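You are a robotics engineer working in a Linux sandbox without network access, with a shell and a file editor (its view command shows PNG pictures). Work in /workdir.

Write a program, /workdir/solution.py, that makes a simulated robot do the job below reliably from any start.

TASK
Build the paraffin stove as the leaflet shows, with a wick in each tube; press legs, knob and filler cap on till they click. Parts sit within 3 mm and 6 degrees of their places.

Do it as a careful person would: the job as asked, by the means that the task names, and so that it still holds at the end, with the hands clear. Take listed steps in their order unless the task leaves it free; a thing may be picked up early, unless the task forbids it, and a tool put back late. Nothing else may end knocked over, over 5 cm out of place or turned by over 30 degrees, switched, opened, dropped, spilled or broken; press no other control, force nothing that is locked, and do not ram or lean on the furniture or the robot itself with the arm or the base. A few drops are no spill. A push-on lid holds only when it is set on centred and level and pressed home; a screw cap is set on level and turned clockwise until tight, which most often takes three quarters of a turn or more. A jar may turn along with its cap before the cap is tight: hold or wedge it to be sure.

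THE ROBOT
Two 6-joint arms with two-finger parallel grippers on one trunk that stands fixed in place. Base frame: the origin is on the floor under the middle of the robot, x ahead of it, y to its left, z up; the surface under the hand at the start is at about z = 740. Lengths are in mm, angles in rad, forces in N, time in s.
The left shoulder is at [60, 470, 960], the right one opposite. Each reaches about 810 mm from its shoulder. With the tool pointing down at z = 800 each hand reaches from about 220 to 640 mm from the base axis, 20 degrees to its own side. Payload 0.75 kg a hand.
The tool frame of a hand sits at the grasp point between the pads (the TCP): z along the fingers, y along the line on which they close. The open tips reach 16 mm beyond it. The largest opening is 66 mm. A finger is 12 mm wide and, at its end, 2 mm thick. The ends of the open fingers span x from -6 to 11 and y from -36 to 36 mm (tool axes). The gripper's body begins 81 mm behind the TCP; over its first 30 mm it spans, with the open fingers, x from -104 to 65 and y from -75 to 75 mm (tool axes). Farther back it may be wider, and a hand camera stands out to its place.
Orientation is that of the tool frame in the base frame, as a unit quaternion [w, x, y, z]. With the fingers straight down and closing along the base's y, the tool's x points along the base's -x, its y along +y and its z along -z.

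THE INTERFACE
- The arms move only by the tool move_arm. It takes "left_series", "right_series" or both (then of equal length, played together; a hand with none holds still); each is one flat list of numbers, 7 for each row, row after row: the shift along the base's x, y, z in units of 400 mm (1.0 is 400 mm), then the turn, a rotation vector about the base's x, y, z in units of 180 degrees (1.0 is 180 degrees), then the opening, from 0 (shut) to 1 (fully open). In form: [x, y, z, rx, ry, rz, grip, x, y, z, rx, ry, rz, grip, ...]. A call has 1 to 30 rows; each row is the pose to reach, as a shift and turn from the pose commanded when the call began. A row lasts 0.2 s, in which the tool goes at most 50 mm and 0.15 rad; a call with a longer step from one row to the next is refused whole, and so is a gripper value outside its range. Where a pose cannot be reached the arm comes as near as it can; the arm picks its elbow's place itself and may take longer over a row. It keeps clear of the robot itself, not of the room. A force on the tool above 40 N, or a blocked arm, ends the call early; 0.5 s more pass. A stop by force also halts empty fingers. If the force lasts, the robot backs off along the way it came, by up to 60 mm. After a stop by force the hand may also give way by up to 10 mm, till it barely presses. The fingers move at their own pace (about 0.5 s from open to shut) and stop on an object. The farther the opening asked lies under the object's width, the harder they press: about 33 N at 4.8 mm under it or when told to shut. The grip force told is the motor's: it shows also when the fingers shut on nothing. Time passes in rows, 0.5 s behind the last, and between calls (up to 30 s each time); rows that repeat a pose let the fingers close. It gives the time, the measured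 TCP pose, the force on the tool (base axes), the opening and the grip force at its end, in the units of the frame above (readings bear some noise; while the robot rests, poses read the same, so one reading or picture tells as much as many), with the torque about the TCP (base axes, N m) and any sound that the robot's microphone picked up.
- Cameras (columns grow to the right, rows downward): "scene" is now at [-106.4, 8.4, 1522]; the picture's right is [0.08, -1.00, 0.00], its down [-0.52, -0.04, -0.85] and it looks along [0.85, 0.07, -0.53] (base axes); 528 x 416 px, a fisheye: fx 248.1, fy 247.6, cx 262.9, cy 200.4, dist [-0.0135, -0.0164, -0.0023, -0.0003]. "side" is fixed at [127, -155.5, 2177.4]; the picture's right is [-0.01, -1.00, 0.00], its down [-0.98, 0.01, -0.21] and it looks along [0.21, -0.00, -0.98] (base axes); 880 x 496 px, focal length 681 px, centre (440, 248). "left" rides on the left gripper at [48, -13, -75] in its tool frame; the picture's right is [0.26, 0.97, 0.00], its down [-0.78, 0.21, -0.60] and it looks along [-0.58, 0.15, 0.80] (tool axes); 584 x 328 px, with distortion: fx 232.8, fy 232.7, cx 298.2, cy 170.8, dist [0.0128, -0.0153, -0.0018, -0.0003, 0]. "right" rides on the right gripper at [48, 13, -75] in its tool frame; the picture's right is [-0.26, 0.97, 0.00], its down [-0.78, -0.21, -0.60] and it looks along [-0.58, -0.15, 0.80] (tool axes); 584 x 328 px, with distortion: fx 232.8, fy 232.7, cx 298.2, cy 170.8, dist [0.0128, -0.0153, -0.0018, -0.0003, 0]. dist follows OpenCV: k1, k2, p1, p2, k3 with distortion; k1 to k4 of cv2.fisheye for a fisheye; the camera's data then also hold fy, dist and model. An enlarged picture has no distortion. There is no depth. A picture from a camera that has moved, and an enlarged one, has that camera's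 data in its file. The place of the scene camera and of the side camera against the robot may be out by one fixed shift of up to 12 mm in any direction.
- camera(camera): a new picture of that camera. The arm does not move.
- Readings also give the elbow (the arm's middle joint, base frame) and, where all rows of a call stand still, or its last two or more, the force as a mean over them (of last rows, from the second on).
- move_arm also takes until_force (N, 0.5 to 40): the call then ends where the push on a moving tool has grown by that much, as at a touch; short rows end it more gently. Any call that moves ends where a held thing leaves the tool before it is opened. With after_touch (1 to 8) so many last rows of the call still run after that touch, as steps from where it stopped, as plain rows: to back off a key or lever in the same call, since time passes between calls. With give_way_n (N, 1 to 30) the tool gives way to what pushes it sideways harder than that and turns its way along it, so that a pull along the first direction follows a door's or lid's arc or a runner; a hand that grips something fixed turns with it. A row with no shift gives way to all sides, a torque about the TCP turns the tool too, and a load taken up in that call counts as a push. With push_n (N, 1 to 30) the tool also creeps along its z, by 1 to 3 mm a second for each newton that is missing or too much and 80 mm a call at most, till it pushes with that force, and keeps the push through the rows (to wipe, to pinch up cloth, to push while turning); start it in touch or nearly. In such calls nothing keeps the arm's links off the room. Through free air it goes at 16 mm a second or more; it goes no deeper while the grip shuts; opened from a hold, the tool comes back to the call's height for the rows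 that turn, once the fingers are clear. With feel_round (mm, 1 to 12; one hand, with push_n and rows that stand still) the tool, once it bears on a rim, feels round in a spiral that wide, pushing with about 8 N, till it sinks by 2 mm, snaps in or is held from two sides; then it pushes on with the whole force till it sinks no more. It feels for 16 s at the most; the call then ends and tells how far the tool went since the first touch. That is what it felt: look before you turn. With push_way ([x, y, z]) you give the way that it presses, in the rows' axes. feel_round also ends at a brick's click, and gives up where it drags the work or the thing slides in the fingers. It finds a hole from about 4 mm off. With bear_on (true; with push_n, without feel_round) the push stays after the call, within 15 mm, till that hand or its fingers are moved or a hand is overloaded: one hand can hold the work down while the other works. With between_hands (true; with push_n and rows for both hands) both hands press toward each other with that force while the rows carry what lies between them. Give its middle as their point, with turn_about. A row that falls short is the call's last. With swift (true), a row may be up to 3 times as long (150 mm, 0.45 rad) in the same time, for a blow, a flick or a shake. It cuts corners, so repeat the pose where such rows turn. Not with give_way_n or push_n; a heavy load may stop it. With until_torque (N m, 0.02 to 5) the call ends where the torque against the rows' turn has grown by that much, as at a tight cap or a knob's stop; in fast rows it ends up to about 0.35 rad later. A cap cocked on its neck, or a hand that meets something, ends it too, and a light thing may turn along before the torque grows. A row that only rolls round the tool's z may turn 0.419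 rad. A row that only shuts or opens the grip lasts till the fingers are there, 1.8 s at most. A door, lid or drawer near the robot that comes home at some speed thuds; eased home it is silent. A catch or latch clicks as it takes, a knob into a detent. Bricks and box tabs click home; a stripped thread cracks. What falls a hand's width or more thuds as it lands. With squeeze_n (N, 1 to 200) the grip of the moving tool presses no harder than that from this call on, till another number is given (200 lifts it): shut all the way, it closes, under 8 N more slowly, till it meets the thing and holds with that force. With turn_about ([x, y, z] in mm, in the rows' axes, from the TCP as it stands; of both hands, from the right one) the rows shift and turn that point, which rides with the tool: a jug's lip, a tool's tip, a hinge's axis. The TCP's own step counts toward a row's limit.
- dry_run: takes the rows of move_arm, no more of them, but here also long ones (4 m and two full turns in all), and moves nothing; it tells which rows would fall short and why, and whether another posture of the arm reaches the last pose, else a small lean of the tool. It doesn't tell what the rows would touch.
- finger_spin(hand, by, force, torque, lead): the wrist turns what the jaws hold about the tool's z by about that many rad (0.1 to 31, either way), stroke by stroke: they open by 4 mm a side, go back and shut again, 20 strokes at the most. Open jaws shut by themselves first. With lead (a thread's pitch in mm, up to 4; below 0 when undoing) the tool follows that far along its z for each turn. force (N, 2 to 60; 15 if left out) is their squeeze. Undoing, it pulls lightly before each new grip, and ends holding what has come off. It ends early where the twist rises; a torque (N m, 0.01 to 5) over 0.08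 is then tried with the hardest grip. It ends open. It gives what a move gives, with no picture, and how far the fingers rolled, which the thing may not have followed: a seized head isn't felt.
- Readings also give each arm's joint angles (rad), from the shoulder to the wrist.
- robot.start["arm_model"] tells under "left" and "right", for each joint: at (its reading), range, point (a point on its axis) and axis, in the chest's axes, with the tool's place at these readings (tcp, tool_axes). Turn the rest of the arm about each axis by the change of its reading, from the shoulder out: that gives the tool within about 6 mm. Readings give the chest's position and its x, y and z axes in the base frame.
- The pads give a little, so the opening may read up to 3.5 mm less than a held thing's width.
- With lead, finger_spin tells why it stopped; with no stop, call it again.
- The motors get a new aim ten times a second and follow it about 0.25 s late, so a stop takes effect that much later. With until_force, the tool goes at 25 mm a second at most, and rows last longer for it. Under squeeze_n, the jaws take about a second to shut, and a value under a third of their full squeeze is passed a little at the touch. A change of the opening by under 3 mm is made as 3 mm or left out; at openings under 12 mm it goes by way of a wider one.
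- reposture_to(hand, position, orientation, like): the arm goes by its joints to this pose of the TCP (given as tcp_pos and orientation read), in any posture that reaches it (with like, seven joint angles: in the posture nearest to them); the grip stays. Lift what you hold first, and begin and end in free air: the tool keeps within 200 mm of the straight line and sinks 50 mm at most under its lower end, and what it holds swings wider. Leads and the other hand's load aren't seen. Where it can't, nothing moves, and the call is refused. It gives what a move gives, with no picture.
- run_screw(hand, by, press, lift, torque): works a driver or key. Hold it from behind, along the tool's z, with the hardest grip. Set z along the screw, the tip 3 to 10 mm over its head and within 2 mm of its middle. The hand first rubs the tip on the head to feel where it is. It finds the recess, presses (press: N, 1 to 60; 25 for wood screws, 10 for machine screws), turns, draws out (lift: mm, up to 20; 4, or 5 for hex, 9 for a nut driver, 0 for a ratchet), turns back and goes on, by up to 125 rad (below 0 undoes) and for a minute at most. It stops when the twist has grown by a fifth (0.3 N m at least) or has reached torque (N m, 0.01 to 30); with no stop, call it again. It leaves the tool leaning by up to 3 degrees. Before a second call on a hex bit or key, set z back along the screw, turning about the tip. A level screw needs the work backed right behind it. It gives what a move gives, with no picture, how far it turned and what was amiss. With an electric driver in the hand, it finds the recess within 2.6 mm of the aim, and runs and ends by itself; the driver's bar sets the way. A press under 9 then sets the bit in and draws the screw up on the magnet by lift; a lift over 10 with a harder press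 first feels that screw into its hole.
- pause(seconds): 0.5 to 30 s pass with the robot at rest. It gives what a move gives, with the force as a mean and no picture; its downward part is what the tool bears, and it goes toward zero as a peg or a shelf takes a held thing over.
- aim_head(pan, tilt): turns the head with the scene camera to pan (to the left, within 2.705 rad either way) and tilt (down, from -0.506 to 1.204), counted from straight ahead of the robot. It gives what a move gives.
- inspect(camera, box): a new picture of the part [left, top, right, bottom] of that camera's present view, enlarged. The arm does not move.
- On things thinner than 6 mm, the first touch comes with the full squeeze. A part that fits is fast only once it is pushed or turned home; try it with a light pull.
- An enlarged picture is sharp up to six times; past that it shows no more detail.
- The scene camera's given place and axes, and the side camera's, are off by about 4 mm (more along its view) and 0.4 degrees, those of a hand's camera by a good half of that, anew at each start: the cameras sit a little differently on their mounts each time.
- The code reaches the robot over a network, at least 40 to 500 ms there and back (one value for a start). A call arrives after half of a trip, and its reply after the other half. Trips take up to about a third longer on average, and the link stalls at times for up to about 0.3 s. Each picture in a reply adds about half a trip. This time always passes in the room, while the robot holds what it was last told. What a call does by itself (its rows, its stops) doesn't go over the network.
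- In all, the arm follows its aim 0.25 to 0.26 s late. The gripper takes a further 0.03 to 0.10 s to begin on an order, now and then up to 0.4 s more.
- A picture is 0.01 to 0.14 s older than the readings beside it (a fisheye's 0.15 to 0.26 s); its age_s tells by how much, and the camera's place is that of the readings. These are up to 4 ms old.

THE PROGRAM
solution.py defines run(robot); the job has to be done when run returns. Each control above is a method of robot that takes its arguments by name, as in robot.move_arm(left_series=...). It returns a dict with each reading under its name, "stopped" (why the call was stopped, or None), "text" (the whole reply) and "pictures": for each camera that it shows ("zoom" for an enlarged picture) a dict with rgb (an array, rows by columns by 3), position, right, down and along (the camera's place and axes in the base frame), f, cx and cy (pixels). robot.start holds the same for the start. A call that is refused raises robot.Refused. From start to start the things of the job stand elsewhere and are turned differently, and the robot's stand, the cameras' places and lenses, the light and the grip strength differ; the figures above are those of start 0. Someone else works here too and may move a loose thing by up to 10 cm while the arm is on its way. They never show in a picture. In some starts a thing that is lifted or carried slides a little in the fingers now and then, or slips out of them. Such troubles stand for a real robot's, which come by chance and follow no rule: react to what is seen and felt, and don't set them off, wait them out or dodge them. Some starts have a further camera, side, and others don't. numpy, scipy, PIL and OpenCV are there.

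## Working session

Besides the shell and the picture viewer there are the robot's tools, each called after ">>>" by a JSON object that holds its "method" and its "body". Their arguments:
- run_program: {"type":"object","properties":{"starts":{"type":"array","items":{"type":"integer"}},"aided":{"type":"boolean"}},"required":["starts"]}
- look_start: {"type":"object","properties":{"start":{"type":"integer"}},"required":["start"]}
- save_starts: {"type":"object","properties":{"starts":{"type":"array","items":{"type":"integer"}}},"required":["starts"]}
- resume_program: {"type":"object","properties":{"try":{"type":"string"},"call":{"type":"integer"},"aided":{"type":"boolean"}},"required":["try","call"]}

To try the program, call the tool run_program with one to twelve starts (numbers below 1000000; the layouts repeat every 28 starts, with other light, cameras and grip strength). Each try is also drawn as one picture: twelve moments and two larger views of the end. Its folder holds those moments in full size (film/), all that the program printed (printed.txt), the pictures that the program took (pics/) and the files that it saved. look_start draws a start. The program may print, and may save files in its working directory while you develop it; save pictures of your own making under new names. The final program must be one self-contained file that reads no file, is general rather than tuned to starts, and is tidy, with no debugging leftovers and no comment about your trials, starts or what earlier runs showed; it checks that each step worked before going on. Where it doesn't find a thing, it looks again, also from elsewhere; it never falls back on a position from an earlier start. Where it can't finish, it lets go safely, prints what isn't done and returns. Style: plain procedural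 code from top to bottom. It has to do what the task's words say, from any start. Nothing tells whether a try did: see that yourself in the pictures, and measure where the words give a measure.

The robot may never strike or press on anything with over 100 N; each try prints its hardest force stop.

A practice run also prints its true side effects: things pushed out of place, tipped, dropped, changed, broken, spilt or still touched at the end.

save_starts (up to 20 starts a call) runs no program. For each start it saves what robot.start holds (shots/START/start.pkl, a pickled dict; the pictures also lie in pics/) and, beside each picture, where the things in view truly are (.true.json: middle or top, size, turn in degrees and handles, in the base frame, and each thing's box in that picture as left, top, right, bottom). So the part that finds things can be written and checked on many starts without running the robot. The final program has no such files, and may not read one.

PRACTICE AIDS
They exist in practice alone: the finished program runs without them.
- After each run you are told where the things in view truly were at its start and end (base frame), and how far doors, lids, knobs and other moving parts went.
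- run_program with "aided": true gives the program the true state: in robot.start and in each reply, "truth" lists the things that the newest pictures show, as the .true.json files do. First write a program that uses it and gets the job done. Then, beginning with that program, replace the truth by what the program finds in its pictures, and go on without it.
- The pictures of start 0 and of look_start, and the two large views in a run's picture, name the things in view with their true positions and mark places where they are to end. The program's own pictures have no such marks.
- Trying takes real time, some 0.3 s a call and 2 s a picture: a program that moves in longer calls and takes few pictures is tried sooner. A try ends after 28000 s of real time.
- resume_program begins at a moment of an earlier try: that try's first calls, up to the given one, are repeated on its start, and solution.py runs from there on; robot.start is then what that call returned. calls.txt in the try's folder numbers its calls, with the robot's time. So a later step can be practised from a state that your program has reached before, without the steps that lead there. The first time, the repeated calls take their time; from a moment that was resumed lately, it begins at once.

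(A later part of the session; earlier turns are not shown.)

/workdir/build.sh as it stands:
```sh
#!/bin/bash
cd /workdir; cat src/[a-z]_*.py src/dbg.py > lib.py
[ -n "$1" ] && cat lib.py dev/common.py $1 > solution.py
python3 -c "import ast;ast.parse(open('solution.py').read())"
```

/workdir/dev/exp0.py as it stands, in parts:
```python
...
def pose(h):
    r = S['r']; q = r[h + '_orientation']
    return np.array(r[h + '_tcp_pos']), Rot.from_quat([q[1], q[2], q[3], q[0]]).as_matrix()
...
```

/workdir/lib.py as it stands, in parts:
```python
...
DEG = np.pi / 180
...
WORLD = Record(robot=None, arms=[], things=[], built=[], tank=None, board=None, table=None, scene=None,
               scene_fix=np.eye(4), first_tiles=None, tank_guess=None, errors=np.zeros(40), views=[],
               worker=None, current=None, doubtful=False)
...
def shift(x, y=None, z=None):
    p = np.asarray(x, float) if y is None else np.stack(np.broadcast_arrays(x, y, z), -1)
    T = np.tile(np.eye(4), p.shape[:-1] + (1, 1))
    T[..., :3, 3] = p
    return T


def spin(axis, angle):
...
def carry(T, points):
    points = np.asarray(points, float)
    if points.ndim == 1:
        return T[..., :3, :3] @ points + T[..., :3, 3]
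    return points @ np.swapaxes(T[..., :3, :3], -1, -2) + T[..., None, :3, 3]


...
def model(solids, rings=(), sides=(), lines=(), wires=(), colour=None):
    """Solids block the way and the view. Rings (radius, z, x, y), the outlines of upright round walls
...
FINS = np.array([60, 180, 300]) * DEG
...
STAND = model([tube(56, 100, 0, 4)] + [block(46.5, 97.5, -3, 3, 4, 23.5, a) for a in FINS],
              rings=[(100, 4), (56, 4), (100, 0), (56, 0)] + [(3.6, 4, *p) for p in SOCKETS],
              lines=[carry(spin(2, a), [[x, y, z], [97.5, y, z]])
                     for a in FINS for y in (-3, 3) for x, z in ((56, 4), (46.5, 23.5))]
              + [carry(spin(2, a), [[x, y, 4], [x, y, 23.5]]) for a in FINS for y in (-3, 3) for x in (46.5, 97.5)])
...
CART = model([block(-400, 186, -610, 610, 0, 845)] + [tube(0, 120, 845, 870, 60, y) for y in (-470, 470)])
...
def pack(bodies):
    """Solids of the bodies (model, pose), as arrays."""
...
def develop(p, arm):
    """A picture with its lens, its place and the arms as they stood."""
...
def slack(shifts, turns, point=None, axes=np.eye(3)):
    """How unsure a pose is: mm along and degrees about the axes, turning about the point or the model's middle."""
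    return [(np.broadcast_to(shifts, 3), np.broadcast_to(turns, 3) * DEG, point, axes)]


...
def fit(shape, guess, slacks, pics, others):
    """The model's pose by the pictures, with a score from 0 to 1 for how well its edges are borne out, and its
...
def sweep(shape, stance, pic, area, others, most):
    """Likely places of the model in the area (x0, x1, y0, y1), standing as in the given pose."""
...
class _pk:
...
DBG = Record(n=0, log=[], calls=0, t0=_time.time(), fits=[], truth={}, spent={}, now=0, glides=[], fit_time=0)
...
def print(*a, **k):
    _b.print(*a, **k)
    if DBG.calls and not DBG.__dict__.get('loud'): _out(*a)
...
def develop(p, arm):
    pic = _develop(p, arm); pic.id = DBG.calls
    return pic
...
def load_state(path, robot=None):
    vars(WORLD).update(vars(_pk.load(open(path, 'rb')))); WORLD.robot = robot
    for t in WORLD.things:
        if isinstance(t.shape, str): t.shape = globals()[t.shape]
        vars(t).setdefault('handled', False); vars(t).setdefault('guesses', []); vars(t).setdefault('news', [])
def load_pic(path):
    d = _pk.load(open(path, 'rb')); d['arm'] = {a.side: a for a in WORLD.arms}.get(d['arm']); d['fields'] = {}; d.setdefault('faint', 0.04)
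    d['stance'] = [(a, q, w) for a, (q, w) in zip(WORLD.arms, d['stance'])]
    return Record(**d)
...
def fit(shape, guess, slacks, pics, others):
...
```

```bash
cd /workdir && cat dev/common.py src/dbg.py; echo ------; cat dev/trouble.py; echo ------; cat dev/drops.py; echo -----; cat dry2.py; echo ----; cat t73.py; cat ed.py
```

```text
def named(n): return [t for t in WORLD.things if t.name == n]
def resume(path, robot):
    load_state(path, robot); take(robot.start)
    if not WORLD.built: WORLD.built = [WORLD.tank]
    for t in WORLD.things:
        if not isinstance(vars(t).get('failures'), int): t.failures = 0
        vars(t).setdefault('examined', False); vars(t).setdefault('missed', False); vars(t).setdefault('home', None); vars(t).setdefault('detours', 0); vars(t).setdefault('not_at', []); t.last = None if np.ndim(vars(t).get('last')) != 1 else t.last; vars(t).setdefault('fast', False); vars(t).setdefault('tumbled', t.shape is KNOB)
    for p in [WORLD.scene] + [a.whole for a in WORLD.arms]: vars(p).setdefault('fix', np.eye(4))
    for a in WORLD.arms: vars(a).setdefault('bearing', False); vars(a).setdefault('retreat', None)
def traced(name, show):
    f = globals()[name]
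    def g(*a, **k):
        r = f(*a, **k); say(name, *show(r, *a, **k)); return r
    globals()[name] = g
def _rel(t, seat):
    R = inv(seat) @ pose_of(t); return R[:3, 3], R[:2, 2] / DEG
def _F(arm): return DBG.last.get(arm.side + '_wrist_force')
traced('measure', lambda r, t, seat, p: _rel(t, seat))
traced('enter', lambda r, t, seat: (r, *_rel(t, seat), _F(t.arm)))
traced('press', lambda r, arm, t, home, forces: (r, len(forces), gap(tool_pose(arm), home, PAD)[:3]))
traced('tamp', lambda r, t, seat: (t.fast,))
traced('seated', lambda r, t, seat: (r, t.name, *_rel(t, seat)))
traced('set_down', lambda r, t, place: (t.name, t.pose[:3, 3], t.pose[:3, 2]))
traced('search', lambda r, t, *a: (t.name, *((carry(t.pose, t.shape.middle).round(), t.pose[:3, 2]) if r else ('not found',))))
traced('pick_up', lambda r, p: (p.thing.name, p.arm.side, f'{p.merit:.1f} t{np.arccos(-p.grip[2,2])/DEG:.0f}{"u" if p.grip[2,0]>0 else "d"} h{carry(p.grip, PAD)[2]:.0f}', 'width', p.arm.width, _F(p.arm)))
_install = install
def install(name, nominal):
    _install(name, nominal); say('=== DONE', name, len(WORLD.built) - 1, 'time', DBG.now, 'real', _time.time() - DBG.t0); save_state(f's{len(WORLD.built) - 1}_{DBG.calls}')
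_run = run
_glide = glide
def glide(arm, goal, pace=18., free=True):
    q0, drag, n0 = arm.q, arm.drag.copy(), DBG.calls; r = _glide(arm, goal, pace, free)
    DBG.glides.append(dict(call=DBG.calls, side=arm.side, q0=q0, goal=solve(arm, goal), q=arm.q, drag=drag, free=free, pace=pace, miss=gap(tool_pose(arm), goal, PAD), load=arm.load.name if arm.load else None,
                           by=_sys._getframe(1).f_code.co_name + '<' + _sys._getframe(2).f_code.co_name, way=gap(goal, tool_pose(arm, q0), PAD)))
    return r
import pickle as _pickle, types as _types, time as _time, sys as _sys, traceback as _tb, os as _os
np.set_printoptions(precision=2, suppress=True, linewidth=200)
class _P(_pickle.Pickler):
    def reducer_override(self, o):
        return (_types.SimpleNamespace, (), dict(vars(o))) if type(o) is Record else NotImplemented
class _U(_pickle.Unpickler):
    def find_class(self, m, n): return Record if n == 'SimpleNamespace' else super().find_class(m, n)
class _pk:
    dump = staticmethod(lambda o, f: (_P(f).dump(o), f.close()))
    load = staticmethod(lambda f: _U(f).load())
DBG = Record(n=0, log=[], calls=0, t0=_time.time(), fits=[], truth={}, spent={}, now=0, glides=[], fit_time=0)
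import builtins as _b
def _out(*a):
    if WORLD.robot is None and not DBG.calls or DBG.__dict__.get('loud'): return _b.print(*a)
    with open('say.txt', 'a') as f: _b.print(*a, file=f)
def print(*a, **k):
    _b.print(*a, **k)
    if DBG.calls and not DBG.__dict__.get('loud'): _out(*a)
def say(*a):
    _out(f'[{DBG.calls}]', *[round(float(v), 2) if isinstance(v, (float, np.floating)) else v for v in a])
def overlay(pic, items, s=1):
    im = (255 * (pic.rgb[:, :, ::-1] / 255.) ** 0.7).astype(np.uint8)
    im = cv2.resize(im, None, fx=s, fy=s, interpolation=cv2.INTER_CUBIC)
    for uv, col in items:
        for u in uv:
            if np.abs(u).max() < 5000: cv2.circle(im, tuple(np.round(((u + .5) * s - .5) * 16).astype(int)), 9, col, -1, cv2.LINE_AA, 4)
    return im[::-1, ::-1].copy() if pic.arm else im
def shape_name(shape): return ([k for k, v in globals().items() if v is shape] + ['STOVE'])[0]
class Spy:
    def __init__(self, robot): self.r = robot; self.start = robot.start; self.Refused = robot.Refused
    def __getattr__(self, name):
        def f(**kw):
            t0 = _time.time(); r = getattr(self.r, name)(**kw); DBG.calls += 1; DBG.spent[name] = DBG.spent.get(name, 0) + _time.time() - t0; DBG.now = r.get('time_s', DBG.now)
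            for t in r.get('truth') or []: DBG.truth[(t['name'], round(t['centre'][0] / 20), round(t['centre'][1] / 20))] = t
            DBG.log.append((name, kw, {k: v for k, v in r.items() if k not in ('pictures', 'truth')})); DBG.last = r
            if r.get('stopped'): say('STOPPED', name, r['stopped'].replace('the force on the tool passed its limit at', 'F').replace('(the readings are from after the stop)', '')[:110])
            for l in r.get('text', '').split('\n'):
                if any(w in l for w in ('sound', 'click', 'thud', 'heard')): say('SOUND', l[:150])
            return r
        return f
def slim(o):
    d = {k: v for k, v in vars(o).items() if k not in ('fields', 'arm', 'stance', 'rgb')}
    d['arm'] = o.arm.side if o.arm else None; d['stance'] = [(q, w) for _, q, w in o.stance]; d['camera'] = camera_pose(o)
    return d
_develop = develop
def develop(p, arm):
    pic = _develop(p, arm); pic.id = DBG.calls
    return pic
def keep(pic, name):
    _pk.dump(dict(slim(pic), rgb=pic.rgb), open(name + '.pic', 'wb'))
def save_state(name):
    robot = WORLD.robot; WORLD.robot = None
    for p in [WORLD.scene] + [a.whole for a in WORLD.arms] + [p for p, _ in WORLD.first_tiles or []]: p.fields = {}
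    shapes = [t.shape for t in WORLD.things]
    for t in WORLD.things:
        if t in WORLD.built: t.news = []
    for t in WORLD.things: t.shape = shape_name(t.shape) if any(v is t.shape for v in globals().values()) else t.shape
    _pk.dump(WORLD, open(f'{name}.state', 'wb')); WORLD.robot = robot
    for t, s in zip(WORLD.things, shapes): t.shape = s
    say('state', name)
def load_state(path, robot=None):
    vars(WORLD).update(vars(_pk.load(open(path, 'rb')))); WORLD.robot = robot
    for t in WORLD.things:
        if isinstance(t.shape, str): t.shape = globals()[t.shape]
        vars(t).setdefault('handled', False); vars(t).setdefault('guesses', []); vars(t).setdefault('news', [])
def load_pic(path):
    d = _pk.load(open(path, 'rb')); d['arm'] = {a.side: a for a in WORLD.arms}.get(d['arm']); d['fields'] = {}; d.setdefault('faint', 0.04)
    d['stance'] = [(a, q, w) for a, (q, w) in zip(WORLD.arms, d['stance'])]
    return Record(**d)
_fit = fit
def fit(shape, guess, slacks, pics, others):
    t0 = _time.time(); r = _fit(shape, guess, slacks, pics, others); DBG.fit_time += _time.time() - t0
    if DBG.__dict__.get('quiet'): return r
    nm = shape_name(shape); DBG.n += 1
    d = gap(r.pose, guess, shape.middle)
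    say(f'  fit{DBG.n}', nm, [p.id for p in pics], f'sc {r.score:.2f} n {r.count}', d[:3], d[3:] / DEG)
    if WORLD.robot:
        for p in pics:
            if not _os.path.exists(f'p{p.id}.pic'): keep(p, f'p{p.id}')
        DBG.fits.append(dict(n=DBG.n, shape=nm, guess=guess, slacks=slacks, pics=[p.id for p in pics], others=others, pose=r.pose, score=r.score,
                             uv=[s.uv + s.A @ r.x if r.count else s.uv for s in r.seen]))
    return r
def guarded(job, robot):
    try: job(Spy(robot))
    except Exception: print(_tb.format_exc()[-600:])
    _pk.dump((DBG.log, DBG.fits, DBG.truth), open('log.pkl', 'wb'))
    _pk.dump(DBG.glides, open('glides.pkl', 'wb'))
    say('real time', _time.time() - DBG.t0, {k: round(v) for k, v in DBG.spent.items()}, 'fits', DBG.fit_time)
def named(n): return [t for t in WORLD.things if t.name == n]
------
# practice only: opens the fingers during some carries, and lets one part go off centre; a part given up is skipped
DROP = Record(rng=None, steps=set(), left=None, step=-1, mis=None, main=False)
_route = route
def route(arm, goal):
    c = _route(arm, goal)
    if c and arm.load and DROP.step in DROP.steps and _sys._getframe(2).f_code.co_name == 'put_in':
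        DROP.steps.remove(DROP.step)
        P = tool_pose(arm, np.array([arm.q, *c]))[:, :3, 3]; DROP.left = DROP.rng.uniform(0, 0.97) * norm(np.diff(P, axis=0)).sum()
    return c
_hop = hop
def hop(arm, q, splits=2):
    t = arm.load
    if t is not None and DROP.left is not None:
        length = norm(tool_pose(arm, q)[:3, 3] - tool_pose(arm)[:3, 3])
        if DROP.left > length: DROP.left -= length
        else:
            share, DROP.left = DROP.left / length, None
            _hop(arm, arm.q + share * (q - arm.q))
            say('DROP', t.name, carry(inv(WORLD.tank.pose) @ pose_of(t), t.shape.middle).round())
            arm.load = None; set_grip(arm, arm.width + 8); arm.load = t; set_grip(arm, 0)
    return _hop(arm, q, splits)
_put_in = put_in
def put_in(thing, seat, postures):
    if DROP.step != DROP.mis: return _put_in(thing, seat, postures)
    DROP.mis = None; arm, craft = thing.arm, thing.shape.craft; make_room(arm, postures); travel(arm, postures[0])
    for hover in craft.hovers: align(thing, seat, hover, postures)
    off = polar(DROP.rng.uniform(3.5, 5.5), DROP.rng.uniform(0, 7), craft.entry); say('MISSEAT', thing.name, off)
    go(arm, shift(off + 5 * UP) @ aligned(thing, seat), 1.2, thing.hold[:3, 3]); arm.bearing = False
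    glide(arm, shift(off - 2 * UP) @ aligned(thing, seat), 3, free=False); release(arm)
traced('search_fallen', lambda r, t, *a: (t.name, *((carry(t.pose, t.shape.middle).round(), t.pose[:3, 2], len(t.guesses), DBG.best[0][0]) if r else ('not found',))))
traced('examine', lambda r, t: (t.name, carry(t.pose, t.shape.middle).round(), t.pose[:3, 2]))
_search_fallen = search_fallen
def search_fallen(thing, tiles):
    for p, _ in tiles: keep(p, f'p{p.id}')
    save_state(f'f_{DBG.calls}'); return _search_fallen(thing, tiles)
_install2 = install
def install(name, nominal):
    DROP.step += 1; have = [t.name for t in WORLD.built]
    if not loose(name) or name == 'flame spreader' and 'inner sleeve' not in have or name == 'pot stand' and have.count('leg') < 3: return
    try: _install2(name, nominal)
    except setbacks() as trouble:
        print('GAVE UP', name, trouble); t = WORLD.current; DROP.left = None; clear_away()
        for t in [u for u in WORLD.things if u.pose is None or u is t]:
            t.name = 'junk'
            if t.pose is None: WORLD.things.remove(t)
        WORLD.first_tiles = overview()
def run(robot):
    r = DROP.rng = np.random.default_rng(int(abs(robot.start['left_tcp_pos'][0] * 1000 + robot.start['right_tcp_pos'][1] * 70)))
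    DROP.steps = {int(r.choice([0, 1])), int(r.choice([2, 3, 4, 5])), int(r.choice([6, 7, 8, 9])), int(r.choice([11, 12, 13, 14, 15, 16])), int(r.choice([14, 15, 16]))}
    DROP.mis = int(r.choice([10, 11, 12, 13, 17]))
    guarded(_run, robot)
------
# practice only: opens the fingers during a carry to stand for a slip
DROP = Record(rng=None, todo={}, seen=set())
_hop = hop
def hop(arm, q, splits=2):
    t = arm.load; step = len(WORLD.built)
    if t is not None and DROP.todo.get(step) is not None:
        goal = tool_pose(arm, q)[:3, 3]; length = norm(goal - tool_pose(arm)[:3, 3])
        if DROP.todo[step] > length:
            DROP.todo[step] -= length
            if norm((goal - WORLD.tank.pose[:3, 3])[:2]) < 130 and step < 18 and step + 1 not in DROP.todo: DROP.todo[step + 1] = DROP.rng.uniform(20, 250)
        else:
            share = min(DROP.todo.pop(step) / length, 1)
            _hop(arm, arm.q + share * (q - arm.q))
            say('DROP', t.name, carry(inv(WORLD.tank.pose) @ pose_of(t), t.shape.middle).round())
            arm.load = None; set_grip(arm, arm.width + 8); arm.load = t; set_grip(arm, 0)
    return _hop(arm, q, splits)
def run(robot):
    DROP.rng = np.random.default_rng(int(abs(robot.start['left_tcp_pos'][0] * 1000 + robot.start['right_tcp_pos'][1] * 70)))
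    for step in (DROP.rng.choice([1, 2, 3, 5, 7, 9]), DROP.rng.choice([11, 12, 13, 14, 15, 16, 17])): DROP.todo[int(step)] = DROP.rng.uniform(20, 300)
    guarded(_run, robot)
-----
# carries: how high and how far off the table; optionally each unpressed part is mis-seated once
import dry,sys,os,time
from dry import *
S=Record(pts=[])
def hop(arm,q,splits=2,f=lib.hop):
    if arm.load:
        path=np.linspace(arm.q,q,40); P=np.array([carry(tool_pose(arm,p)@arm.load.hold,arm.load.shape.middle) for p in path])
        S.pts+=[(*(p-WORLD.board.pose[:3,3]),l,arm.load.shape is WICK) for p,l in zip(P[1:],norm(np.diff(P,axis=0)))]
    return f(arm,q,splits)
lib.hop=hop
done=set()
def seated(t,seat,f=lib.seated):
    if os.environ.get('MIS') and t.name not in done:
        done.add(t.name); a=RNG.uniform(0,7); T=nearest_seat(t,seat); N.note.append('MIS')
        t.pose=shift(0,0,25)@T if t.shape is WICK else shift(polar(4,a,3))@twist(np.r_[0,0,0,polar(3/t.shape.radius,a-np.pi/2)],T[:3,3])@T
        return False
    return f(t,seat)
lib.seated=seated
def work_free(a,f=lib.work_free):
    r=f(a); N.note.append(f'FREE{r}'); return r
lib.work_free=work_free
lib.ATTEMPTS=6
for s in map(int,sys.argv[1:]):
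    setup(s,int(os.environ.get('SEED',0))); t0=time.time(); N.hops=N.plays=0; out=[]; S.pts=[]; done.clear()
    for t in WORLD.things: t.examined=True
    for name,nom in STEPS[:int(os.environ.get('N',99))]:
        N.note=[]
        try: lib.install(name,nom)
        except Trouble as e: out.append(name[:5]+" FAILED "+" ".join(N.note)[:190]); break
        if len(N.note)>1: out.append(name[:2]+':'+' '.join(N.note))
    P=np.array(S.pts); L=P[:,3]
    print(s,f'{time.time()-t0:.0f}s hops {N.hops} carry {L.sum():.0f} meanh {L@P[:,2]/L.sum():.0f} >350: {L[P[:,2]>350].sum():.0f} >450: {L[P[:,2]>450].sum():.0f} edge: {L[P[:,0]<-190].sum():.0f} off: {L[P[:,0]<-240].sum():.0f} far: {L[P[:,0]>165].sum():.0f} wick {L[P[:,4]>0].sum():.0f}',' '.join(out),flush=True)
----
import lib,glob,os,re
from lib import *
seen={}
for d in sorted(glob.glob('runs/0[23]*_start*')):
    if not os.path.exists(d+'/log.pkl'): continue
    fs=glob.glob(d+'/s0_*.state')
    if not fs: continue
    try: W=lib._pk.load(open(fs[0],'rb')); log,fits,_=lib._pk.load(open(d+'/log.pkl','rb'))
    except Exception: continue
    n0=int(fs[0].split('_')[-1][:-6]); r=[]
    for nm,S in ('CAP',CAP),('KNOB',KNOB):
        F=[f for f in fits if f['shape']==nm and f['pics'][0]>n0 and f['score']>.55 and sum(len(u) for u in f['uv'])>60 and f['pose'][2,3]<785]
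        r.append(tuple(carry(inv(W.board.pose)@F[0]['pose'],S.middle).round().astype(int).tolist()) if F else None)
    seen[int(d.split('start')[1])]=r
for k,v in sorted(seen.items(),key=lambda kv:kv[0]%28): print(k%28,k,*v,end=' | ')
def sub(path,*pairs):
    path='/workdir/src/'+path if '/' not in path else path
    s=open(path).read()
    for a,b in zip(pairs[::2],pairs[1::2]):
        assert s.count(a)==1,(path,a,s.count(a)); s=s.replace(a,b)
    open(path,'w').write(s)
def swap(path,start,end,new):
    path='/workdir/src/'+path if '/' not in path else path
    s=open(path).read(); a=s.index(start); b=s.index(end,a+1) if end else len(s)
    open(path,'w').write(s[:a]+new+s[b:])
```

```bash
cd /workdir && grep -l "pot stand has slipped" runs/*/printed.txt; echo; for d in $(grep -l "pot stand has slipped" runs/*/printed.txt); do echo $d; grep -E "stand|built|stopped" $d | grep -E "trying|built|stopped|while" | head -8; done; ls runs | wc -l; ls runs/036_start*/ | head -60
```

```text
runs/027_start0/printed.txt
runs/028_start1/printed.txt
runs/028_start3/printed.txt
runs/035_start140/printed.txt
runs/036_start134/printed.txt
runs/038_start177/printed.txt

runs/027_start0/printed.txt
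[654] STOPPED reposture_to stopped (right hand): F 40 N ; the commanded pose is now the measured one
trying again: the pot stand has slipped out of the fingers
trying again: the pot stand cannot be handed over
the stove is built
runs/028_start1/printed.txt
[603] STOPPED reposture_to stopped (left hand): the held thing left the tool; the commanded pose is now the measured one
trying again: the pot stand has slipped out of the fingers
the stove is built
runs/028_start3/printed.txt
[664] STOPPED reposture_to stopped (left hand): the held thing left the tool; the commanded pose is now the measured one
trying again: the pot stand has slipped out of the fingers
[679] STOPPED reposture_to stopped (left hand): the held thing left the tool; the commanded pose is now the measured one
trying again: the pot stand has slipped out of the fingers
trying again: the pot stand is no longer where it was
trying again: the pot stand is no longer where it was
[752] STOPPED reposture_to stopped (right hand): F 40 N ; the commanded pose is now the measured one
[753] STOPPED reposture_to stopped (right hand): F 40 N ; the commanded pose is now the measured one
runs/035_start140/printed.txt
trying again: the pot stand cannot be made out in the other hand
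trying again: the pot stand cannot be made out in the other hand
trying again: the pot stand cannot be made out in the other hand
trying again: the pot stand cannot be made out in the other hand
trying again: the pot stand cannot be made out in the other hand
trying again: the pot stand cannot be made out in the other hand
trying again: the pot stand has slipped out of the fingers
trying again: the pot stand was not found
runs/036_start134/printed.txt
trying again: the pot stand has slipped out of the fingers
trying again: the pot stand lies otherwise than it seemed
the stove is built
runs/038_start177/printed.txt
trying again: the pot stand has slipped out of the fingers
trying again: the pot stand is no longer where it was
trying again: the pot stand is no longer where it was
trying again: the pot stand lies otherwise than it seemed
trying again: the pot stand cannot be made out in the other hand
trying again: the pot stand lies otherwise than it seemed
trying again: the pot stand cannot be made out in the other hand
trying again: the pot stand cannot be made out in the other hand
134
runs/036_start134/:
b_14.state
calls.txt
film
film.png
glides.pkl
log.pkl
p0.pic
p10.pic
p103.pic
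p105.pic
p109.pic
p11.pic
p114.pic
p119.pic
p12.pic
p13.pic
p136.pic
p14.pic
p140.pic
p142.pic
p146.pic
p153.pic
p158.pic
p173.pic
p176.pic
p18.pic
p180.pic
p185.pic
p189.pic
p194.pic
p200.pic
p201.pic
p205.pic
p207.pic
p212.pic
p220.pic
p224.pic
p23.pic
p230.pic
p231.pic
p235.pic
p237.pic
p241.pic
p250.pic
p253.pic
p262.pic
p263.pic
p268.pic
p270.pic
p274.pic
p279.pic
p28.pic
p282.pic
p288.pic
p289.pic
p293.pic
p295.pic
p300.pic
p309.pic
```

```bash
cd /workdir && cat dry.py; cat runs/038_start177/pics/761_zoom.json; echo; ls runs/03[0-7]*/s17_*.state runs/02[89]*/s17_*.state 2>/dev/null; ls -t dev/*.py dev/old | head -5; grep -l "resume(" dev/*.py dev/old/* 2>/dev/null | head
```

```text
import lib,sys,time,json,glob,os
from lib import *
DBG.quiet=True
N=Record(hops=0,plays=0,note=[])
def reposture(arm,aim): arm.q=arm.aim=np.array(aim); N.hops+=1; return {'stopped':None}
def play(arm,aims,**k):
    arm.q=arm.aim=np.array(aims[-1]); N.plays+=1; arm.width=arm.grip*66 if arm.grip else N.width
    return {'stopped':None}
lib.reposture,lib.play=reposture,play
lib.aim_for=lambda arm,q,way=None:q
lib.learn_drag=lambda *a:None
lib.refit=lambda t,p:True
lib.follow_stove=lambda:None
def pic(arm,*a): return Record(arm=arm,q=arm.q if arm else None,fix=np.eye(4),given=WORLD.scene.given)
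lib.zoom=pic
lib.stove_picture=lambda arm,*a:[pic(arm)]
def fit(shape,guess,d,pics,o): return Record(pose=guess,score=.8,count=99,cover=np.eye(6)*(1e-6 if len(pics)>1 else 1))
lib.fit=fit
def press(a,t,h,f): t.fast=len(f)>3; return t.fast
lib.press=press
def release(a,f=lib.release):
    t=a.load; f(a)
    if t.arm: N.note.append('HANDED'); return
    if t.shape is WICK and t.pose[2,3]>800: t.pose=shift(0,0,-8)@t.pose
    else: t.pose=shift(0,0,2)@t.pose
lib.release=release
def pick_up(p,f=lib.pick_up):
    N.width=p.width-1.5 if p.width>3 else 3; N.note.append(f'{p.arm.side[0]}{p.merit:.0f}'+(f'(t{np.arccos(-p.grip[2,2])/DEG:.0f}{"u" if p.grip[2,0]>0 else "d"}h{carry(p.grip, PAD)[2]:.0f})' if os.environ.get('V') else '')); f(p)
lib.pick_up=pick_up
def watch_from(*a,f=lib.watch_from):
    r=f(*a)
    if not r: N.note.append('BLIND')
    return r
lib.watch_from=watch_from
def set_down(*a,f=lib.set_down): N.note.append('STOPOVER'); f(*a)
lib.set_down=set_down
lib.print=lambda *a:N.note.append('['+' '.join(map(str,a))+']')
lib.ATTEMPTS=4
def tamp(*a,f=lib.tamp): N.width=0; f(*a)
lib.tamp=tamp
def named(n): return [t for t in WORLD.things if t.name == n]
def layout(s):
    d={}
    for f in glob.glob(f'shots/{s}/pics/*.true.json'):
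        for t in json.load(open(f))['things']: d[t['name']]=np.array(t['centre'][:2])
    return d
import pickle; BLOBS=pickle.load(open("dev/blobs.pkl","rb"))
def setup(s,seed=0):
    known=os.path.exists(f'dev/survey{s}.state'); rng=np.random.default_rng(s+100*seed)
    load_state('runs/013_start11/found.state'); arms,scene,fix=WORLD.arms,WORLD.scene,WORLD.scene_fix
    load_state(f'dev/survey{s if known else 11}.state'); WORLD.arms,WORLD.scene,WORLD.scene_fix=arms,scene,fix
    scene.fix=np.eye(4)
    for a in arms: a.q=a.aim=a.rest; a.bearing=False; a.retreat=None; a.load=None; a.grip=1.; a.width=66.
    for t in WORLD.things: vars(t).update(missed=False,failures=0,detours=0,home=None,examined=True,fast=False,tumbled=t.shape is KNOB)
    WORLD.robot=Record(Refused=KeyError); WORLD.built=[WORLD.tank]; WORLD.doubtful=False; WORLD.current=WORLD.worker=None
    d=layout(s); C=shift(d['stove tank'][0]+3,d['stove tank'][1],752)@inv(WORLD.tank.pose)
    for t in WORLD.things:
        if t.pose is not None: t.pose=C@t.pose
        if not known and t.name in d and t.shape in (INNER,OUTER,SHIELD,SPREADER): t.pose=shift(*d[t.name],752)
    for t in named('filler cap')+named('knob'):
        if not known or t.pose is None or seed:
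            t.pose=None; v,xy,_=BLOBS[s][t.shape is KNOB]; real=-240<=xy[0]<-110 and v>.145
            for k in range(9999):
                ways=stances(t.shape); p=xy+[6,0]+rng.normal(0,3+k/10,2) if real else (rng.uniform(-215,-110),rng.uniform(-300,170))
                P=WORLD.board.pose@shift(*p,0 if p[0]>-205 else -12)@(spin(2,rng.uniform(0,7))@ways[2] if t.shape is KNOB else ways[0])
                if distance(carry(P,t.shape.beads),room(t,WORLD.table)).min()>-.5 and distance(carry(P,t.shape.beads),room(t,WORLD.board,WORLD.table)).min()>1: t.pose=P; break
if __name__=='__main__':
  for s in map(int,sys.argv[1:]):
    setup(s,int(os.environ.get('SEED',0))); P0=[carry(t.pose,t.shape.middle) for t in named("filler cap")+named("knob")]; t0=time.time(); N.hops=N.plays=0; out=[]
    for name,nom in STEPS[:int(os.environ.get('N',99))]:
        N.note=[]
        try: lib.install(name,nom)
        except Trouble as e: out.append(name[:5]+" FAILED "+" ".join(N.note)[:90]); break
        out.append(name[:2]+':'+' '.join(N.note))
    N.note=[]; lib.clear_away(); out+=N.note
    print(s,*[carry(inv(WORLD.tank.pose),p)[:2].astype(int) for p in P0],f'{time.time()-t0:.0f}s hops {N.hops} plays {N.plays}',' '.join(out),flush=True)
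{"position": [455.1, 213.7, 1069.8], "right": [-0.706, 0.7081, -0.012], "down": [0.6909, 0.6925, 0.2075], "along": [0.1553, 0.1383, -0.9781], "f": 390.3, "cx": 280.9, "cy": 279.6, "age_s": 0.035}
runs/028_start1/s17_592.state
runs/028_start22/s17_642.state
runs/028_start3/s17_653.state
runs/028_start5/s17_638.state
runs/029_start30/s17_625.state
runs/029_start32/s17_590.state
runs/029_start34/s17_677.state
runs/029_start35/s17_628.state
runs/029_start37/s17_626.state
runs/029_start41/s17_586.state
runs/029_start43/s17_736.state
runs/029_start47/s17_626.state
runs/030_start36/s17_660.state
runs/030_start38/s17_746.state
runs/030_start40/s17_768.state
runs/030_start42/s17_624.state
runs/030_start44/s17_627.state
runs/030_start45/s17_632.state
runs/030_start49/s17_665.state
runs/030_start51/s17_672.state
runs/030_start52/s17_654.state
runs/030_start53/s17_621.state
runs/030_start54/s17_706.state
runs/031_start38/s17_628.state
runs/031_start40/s17_589.state
runs/031_start46/s17_660.state
runs/031_start54/s17_678.state
runs/031_start55/s17_649.state
runs/031_start70/s17_673.state
runs/031_start74/s17_624.state
runs/036_start134/s17_660.state
runs/036_start140/s17_670.state
runs/036_start152/s17_695.state
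runs/036_start166/s17_730.state
dev/moved.py
dev/trouble.py
dev/full2.py
dev/drops.py
dev/common.py
dev/common.py
dev/e5.py
dev/e6.py
dev/e7.py
dev/e8.py
dev/e9.py
```

```bash
cd /workdir && for d in runs/036_start* ; do echo $d; grep -E "pick_up pot stand|state s17|STAND" $d/say.txt | cut -c1-130 | head -12; done
```

```text
runs/036_start134
[14]   fit22 STAND [14] sc 0.73 n 415 [ 1.62  0.   -0.19] [ 0.67 -0.11  0.17]
[14]   fit23 STAND [13] sc 0.20 n 81 [0.25 1.37 0.02] [-0.06 -0.02  3.95]
[14]   fit24 STAND [10] sc 0.25 n 140 [2.24 1.76 0.03] [-0.07  0.06 -1.54]
[14]   fit25 STAND [13] sc 0.15 n 154 [-2.38  2.09 -0.06] [ 0.04 -0.11 -0.29]
[14]   fit26 STAND [11] sc 0.22 n 234 [ 0.98 -1.39 -0.03] [-0.06  0.07 -4.3 ]
[660] state s17_660
[664]   fit334 STAND [664] sc 0.80 n 177 [-1.92 -1.71 -0.26] [-0.52 -0.04 -0.3 ]
[666]   fit335 STAND [664, 666] sc 0.77 n 319 [-0.02 -0.02 -0.02] [ 0.01 -0.   -0.  ]
[677]   fit336 STAND [674, 677] sc 0.76 n 862 [ 6.07 -2.85 -0.23] [-0.03 -0.02 -1.52]
[680]   fit337 STAND [680] sc 0.79 n 177 [-0.01 -0.27  0.28] [-0.04 -0.01 -0.1 ]
[682]   fit338 STAND [680, 682] sc 0.77 n 318 [-0.05  0.    0.  ] [ 0.02 -0.01 -0.01]
[685] pick_up pot stand left 1.5 t0d h-4 width 43.5 [3.9, -2.0, -3.8]
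runs/036_start139
[14]   fit22 STAND [14] sc 0.74 n 395 [ 3.46  0.8  -0.99] [0.06 0.4  0.09]
[14]   fit23 STAND [11] sc 0.25 n 190 [-1.31  4.6   0.04] [-0.04 -0.16  3.97]
[14]   fit24 STAND [13] sc 0.28 n 123 [ 0.4  -1.03  0.  ] [-0.09  0.02  0.56]
[14]   fit25 STAND [10] sc 0.11 n 184 [-0.38  0.31 -0.21] [-0.13  0.29 -3.39]
[14]   fit26 STAND [11] sc 0.21 n 232 [-0.87  0.92 -0.04] [-0.01  0.05  0.78]
runs/036_start140
[14]   fit22 STAND [14] sc 0.72 n 422 [-1.14  0.68  0.46] [-0.08  0.04 -0.07]
[14]   fit23 STAND [13] sc 0.01 n 64 [-2.92 -0.68 -0.07] [ 0.04 -0.03  1.44]
[14]   fit24 STAND [10] sc 0.24 n 121 [ 1.21 -0.1  -0.05] [-0.06  0.09 -0.71]
[14]   fit25 STAND [11] sc 0.21 n 233 [2.48 4.57 0.15] [ 0.07  0.04 -2.06]
[14]   fit26 STAND [9] sc 0.25 n 198 [-0.13 -1.51 -0.07] [0.29 0.12 1.96]
[670] state s17_670
[675]   fit299 STAND [675] sc 0.65 n 181 [ 2.79  1.2  -0.72] [ 0.33 -0.34  0.33]
[677]   fit300 STAND [675, 677] sc 0.64 n 323 [ 0.12 -0.06 -0.06] [ 0.   -0.01 -0.  ]
[680] pick_up pot stand left 0.7 t0d h-4 width 43.2 [9.3, -9.9, -3.1]
[687]   fit302 STAND [686, 687] sc 0.67 n 649 [-0.9   1.07 -0.18] [ 0.26  0.15 -0.84]
[687]   fit303 STAND [686, 687] sc 0.67 n 649 [-0.91  1.09 -0.18] [ 0.27  0.14 -0.83]
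[687]   fit304 STAND [686, 687] sc 0.65 n 646 [-0.57  1.17  1.04] [ 0.21  0.24 -0.84]
runs/036_start152
[14]   fit22 STAND [14] sc 0.68 n 416 [ 1.89 -1.68 -0.32] [0.29 0.04 0.08]
[14]   fit23 STAND [10] sc 0.16 n 160 [-1.46 -2.45 -0.18] [-0.15  0.31 -0.54]
[14]   fit24 STAND [11] sc 0.24 n 183 [-0.21 -0.47  0.15] [ 0.14 -0.19 -0.01]
[14]   fit25 STAND [12] sc 0.24 n 268 [-1.45 -0.69 -0.01] [-0.14 -0.32  3.39]
[14]   fit26 STAND [13] sc 0.23 n 254 [-1.67  1.12 -0.2 ] [ 0.18  0.03 -6.48]
[695] state s17_695
[699]   fit324 STAND [699] sc 0.72 n 171 [-0.67 -1.05 -0.69] [-0.12 -0.12 -0.15]
[701]   fit325 STAND [699, 701] sc 0.70 n 313 [ 0.13  0.15 -0.08] [-0.12 -0.05  0.06]
[704] pick_up pot stand left -0.3 t0d h-4 width 44.0 [6.5, -3.6, -5.2]
[712]   fit327 STAND [711, 712] sc 0.62 n 559 [ 0.6   1.51 -0.78] [0.54 0.56 0.46]
[712]   fit328 STAND [711, 712] sc 0.62 n 560 [ 0.59  1.54 -0.79] [0.55 0.56 0.47]
[712]   fit329 STAND [711, 712] sc 0.62 n 560 [ 0.58  1.53 -0.79] [0.55 0.57 0.46]
runs/036_start166
[14]   fit22 STAND [14] sc 0.75 n 389 [1.03 1.75 0.22] [ 0.02 -0.23 -0.01]
[14]   fit23 STAND [13] sc -0.02 n 70 [1.56 0.9  0.02] [ 0.13  0.13 -3.06]
[14]   fit24 STAND [13] sc 0.17 n 121 [-0.68 13.96  0.08] [ 0.1  -0.06 -1.05]
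[14]   fit25 STAND [12] sc 0.19 n 341 [-2.17 -7.61  0.32] [-0.09  0.02 -0.76]
[14]   fit26 STAND [11] sc 0.26 n 189 [ 0.62 -0.12 -0.11] [ 0.27  0.52 -0.16]
[730] state s17_730
[735]   fit319 STAND [735] sc 0.75 n 156 [ 1.52 -0.1  -0.05] [-0.03  0.07 -0.09]
[738]   fit320 STAND [735, 738] sc 0.74 n 304 [ 0.1  -0.1  -0.02] [ 0.05 -0.   -0.07]
[742] pick_up pot stand left -0.7 t0d h-4 width 43.2 [-0.9, 1.5, -4.8]
[750]   fit322 STAND [749, 750] sc 0.67 n 512 [-0.98 -0.3  -0.82] [ 0.24  0.2  -0.07]
[750]   fit323 STAND [749, 750] sc 0.67 n 512 [-1.01 -0.28 -0.85] [ 0.24  0.21 -0.07]
[750]   fit324 STAND [749, 750] sc 0.67 n 512 [-1.01 -0.28 -0.85] [ 0.24  0.21 -0.07]
```

```bash
cd /workdir && ./build.sh && cat > t74.py <<'EOF'
import lib,glob,json
from lib import *
from PIL import Image
DBG.quiet=True
FL=shift(0,0,4)@spin(0,np.pi)
ENDS=model(STAND.solids,lines=[carry(spin(2,a),l) for a in FINS for y in (-3,3) for l in ([[46.5,y,4],[46.5,y,23.5]],[[46.5,y,4],[56,y,4]],[[46.5,y,23.5],[56,y,23.5]])]
  +[carry(spin(2,a),[[46.5,-3,z],[46.5,3,z]]) for a in FINS for z in (4,23.5)])
def both(pose,pics,others):
    out=[]
    for P in pose,pose@FL:
        s=fit(STAND,P,slack(2,2),pics,others)
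        e=fit(ENDS,s.pose,slack(.5,.3),pics,others)
        out.append((s.score,s.count,(s.score-.22)*s.count,e.score,e.count))
    return ' | '.join('%.2f n%3d ev%4.0f ends %.2f n%2d'%o for o in out)
for st in sorted(glob.glob('runs/03[016]*/s17_*.state'))[::2]+['runs/036_start134/s17_660.state']:
    d=st.rsplit('/',1)[0]
    try: load_state(st); log,fits,_=lib._pk.load(open(d+'/log.pkl','rb'))
    except Exception as e: continue
    n0=int(st.split('_')[-1][:-6])
    F=[f for f in fits if f['shape']=='STAND' and f['pics'][0]>n0 and len(f['pics'])==2]
    for f in F[:1]+[f for f in F if f['pics']==[674,677]]:
        pics=[load_pic(f'{d}/p{i}.pic') for i in f['pics']]
        print(d[5:],f['pics'],both(f['pose'],pics,f['others']))
print('177')
cart=pack([(CART,np.eye(4))])
for n in 739,742,761,767,788,791,753,756:
    j=json.load(open(f'runs/038_start177/pics/{n}_zoom.json')); j['rgb']=np.array(Image.open(f'runs/038_start177/pics/{n}_zoom.png').convert('RGB'))
    for a in WORLD.arms: a.q=a.rest
    WORLD.scene_fix=np.eye(4); p=develop(j,None); p.doubt=.3
    found=[f for lev in (25,40) for a in range(-60,60,15) for f in sweep(STAND,shift(0,0,752+lev)@spin(2,a*DEG)@FL,p,(380,560,80,300),cart,3)]
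    fs=[fit(STAND,T,slack(8,7),[p],cart) for _,T,_ in sorted(found,key=lambda f:-f[0])[:8]]
    s=max(fs,key=lambda s:s.score); print(n,s.pose[:3,3],s.pose[:3,2],both(s.pose,[p],cart))
EOF
time python3 t74.py
```

```text
030_start36 [665, 667] 0.66 n303 ev 134 ends 0.61 n40 | 0.59 n176 ev  65 ends 0.19 n37
030_start40 [773, 775] 0.74 n303 ev 158 ends 0.74 n34 | 0.74 n172 ev  89 ends 0.50 n27
030_start44 [632, 634] 0.72 n555 ev 280 ends 0.44 n85 | 0.68 n357 ev 165 ends 0.29 n53
030_start49 [669, 671] 0.79 n332 ev 189 ends 0.66 n39 | 0.76 n194 ev 104 ends 0.45 n27
030_start52 [659, 661] 0.78 n320 ev 178 ends 0.49 n38 | 0.74 n177 ev  92 ends 0.49 n27
030_start54 [710, 712] 0.74 n560 ev 292 ends 0.44 n87 | 0.71 n345 ev 170 ends 0.40 n47
031_start40 [593, 595] 0.74 n299 ev 154 ends 0.75 n37 | 0.73 n173 ev  88 ends 0.53 n27
031_start54 [682, 684] 0.80 n313 ev 181 ends 0.60 n37 | 0.79 n179 ev 102 ends 0.53 n27
031_start70 [677, 679] 0.75 n330 ev 174 ends 0.60 n38 | 0.75 n185 ev  98 ends 0.52 n27
036_start134 [664, 666] 0.77 n319 ev 176 ends 0.58 n38 | 0.75 n182 ev  97 ends 0.43 n27
036_start134 [674, 677] 0.76 n862 ev 467 ends 0.51 n102 | 0.72 n594 ev 294 ends 0.17 n75
036_start152 [699, 701] 0.70 n313 ev 150 ends 0.60 n38 | 0.68 n175 ev  81 ends 0.35 n27
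036_start134 [664, 666] 0.77 n319 ev 176 ends 0.58 n38 | 0.75 n182 ev  97 ends 0.43 n27
036_start134 [674, 677] 0.76 n862 ev 467 ends 0.51 n102 | 0.71 n594 ev 294 ends 0.18 n78
177
739 [448.58 211.54 780.04] [-0.1   0.1  -0.99] 0.77 n325 ev 178 ends 0.47 n53 | 0.50 n450 ev 128 ends 0.09 n55
742 [445.18 203.34 786.81] [-0.09  0.06 -0.99] 0.75 n314 ev 168 ends 0.35 n48 | 0.52 n432 ev 131 ends 0.11 n48
761 [446.5  203.91 784.1 ] [-0.09  0.06 -0.99] 0.72 n296 ev 148 ends -0.02 n37 | 0.47 n423 ev 106 ends 0.09 n40
767 [446.44 199.78 784.76] [-0.07  0.08 -0.99] 0.69 n322 ev 153 ends 0.30 n46 | 0.46 n446 ev 106 ends 0.05 n53
788 [451.82 217.79 774.05] [-0.07  0.1  -0.99] 0.76 n324 ev 174 ends 0.51 n43 | 0.50 n445 ev 125 ends 0.11 n49
791 [446.72 224.09 780.31] [-0.08  0.1  -0.99] 0.70 n333 ev 160 ends 0.39 n50 | 0.45 n470 ev 106 ends 0.01 n58
753 [432.43 208.27 782.35] [-0.05  0.08 -1.  ] 0.72 n330 ev 165 ends 0.13 n44 | 0.51 n423 ev 122 ends 0.05 n54
756 [432.62 208.47 782.07] [-0.05  0.08 -1.  ] 0.74 n338 ev 176 ends 0.32 n43 | 0.54 n439 ev 140 ends 0.10 n49
real	0m28.443s
user	0m39.511s
sys	0m0.226s
```

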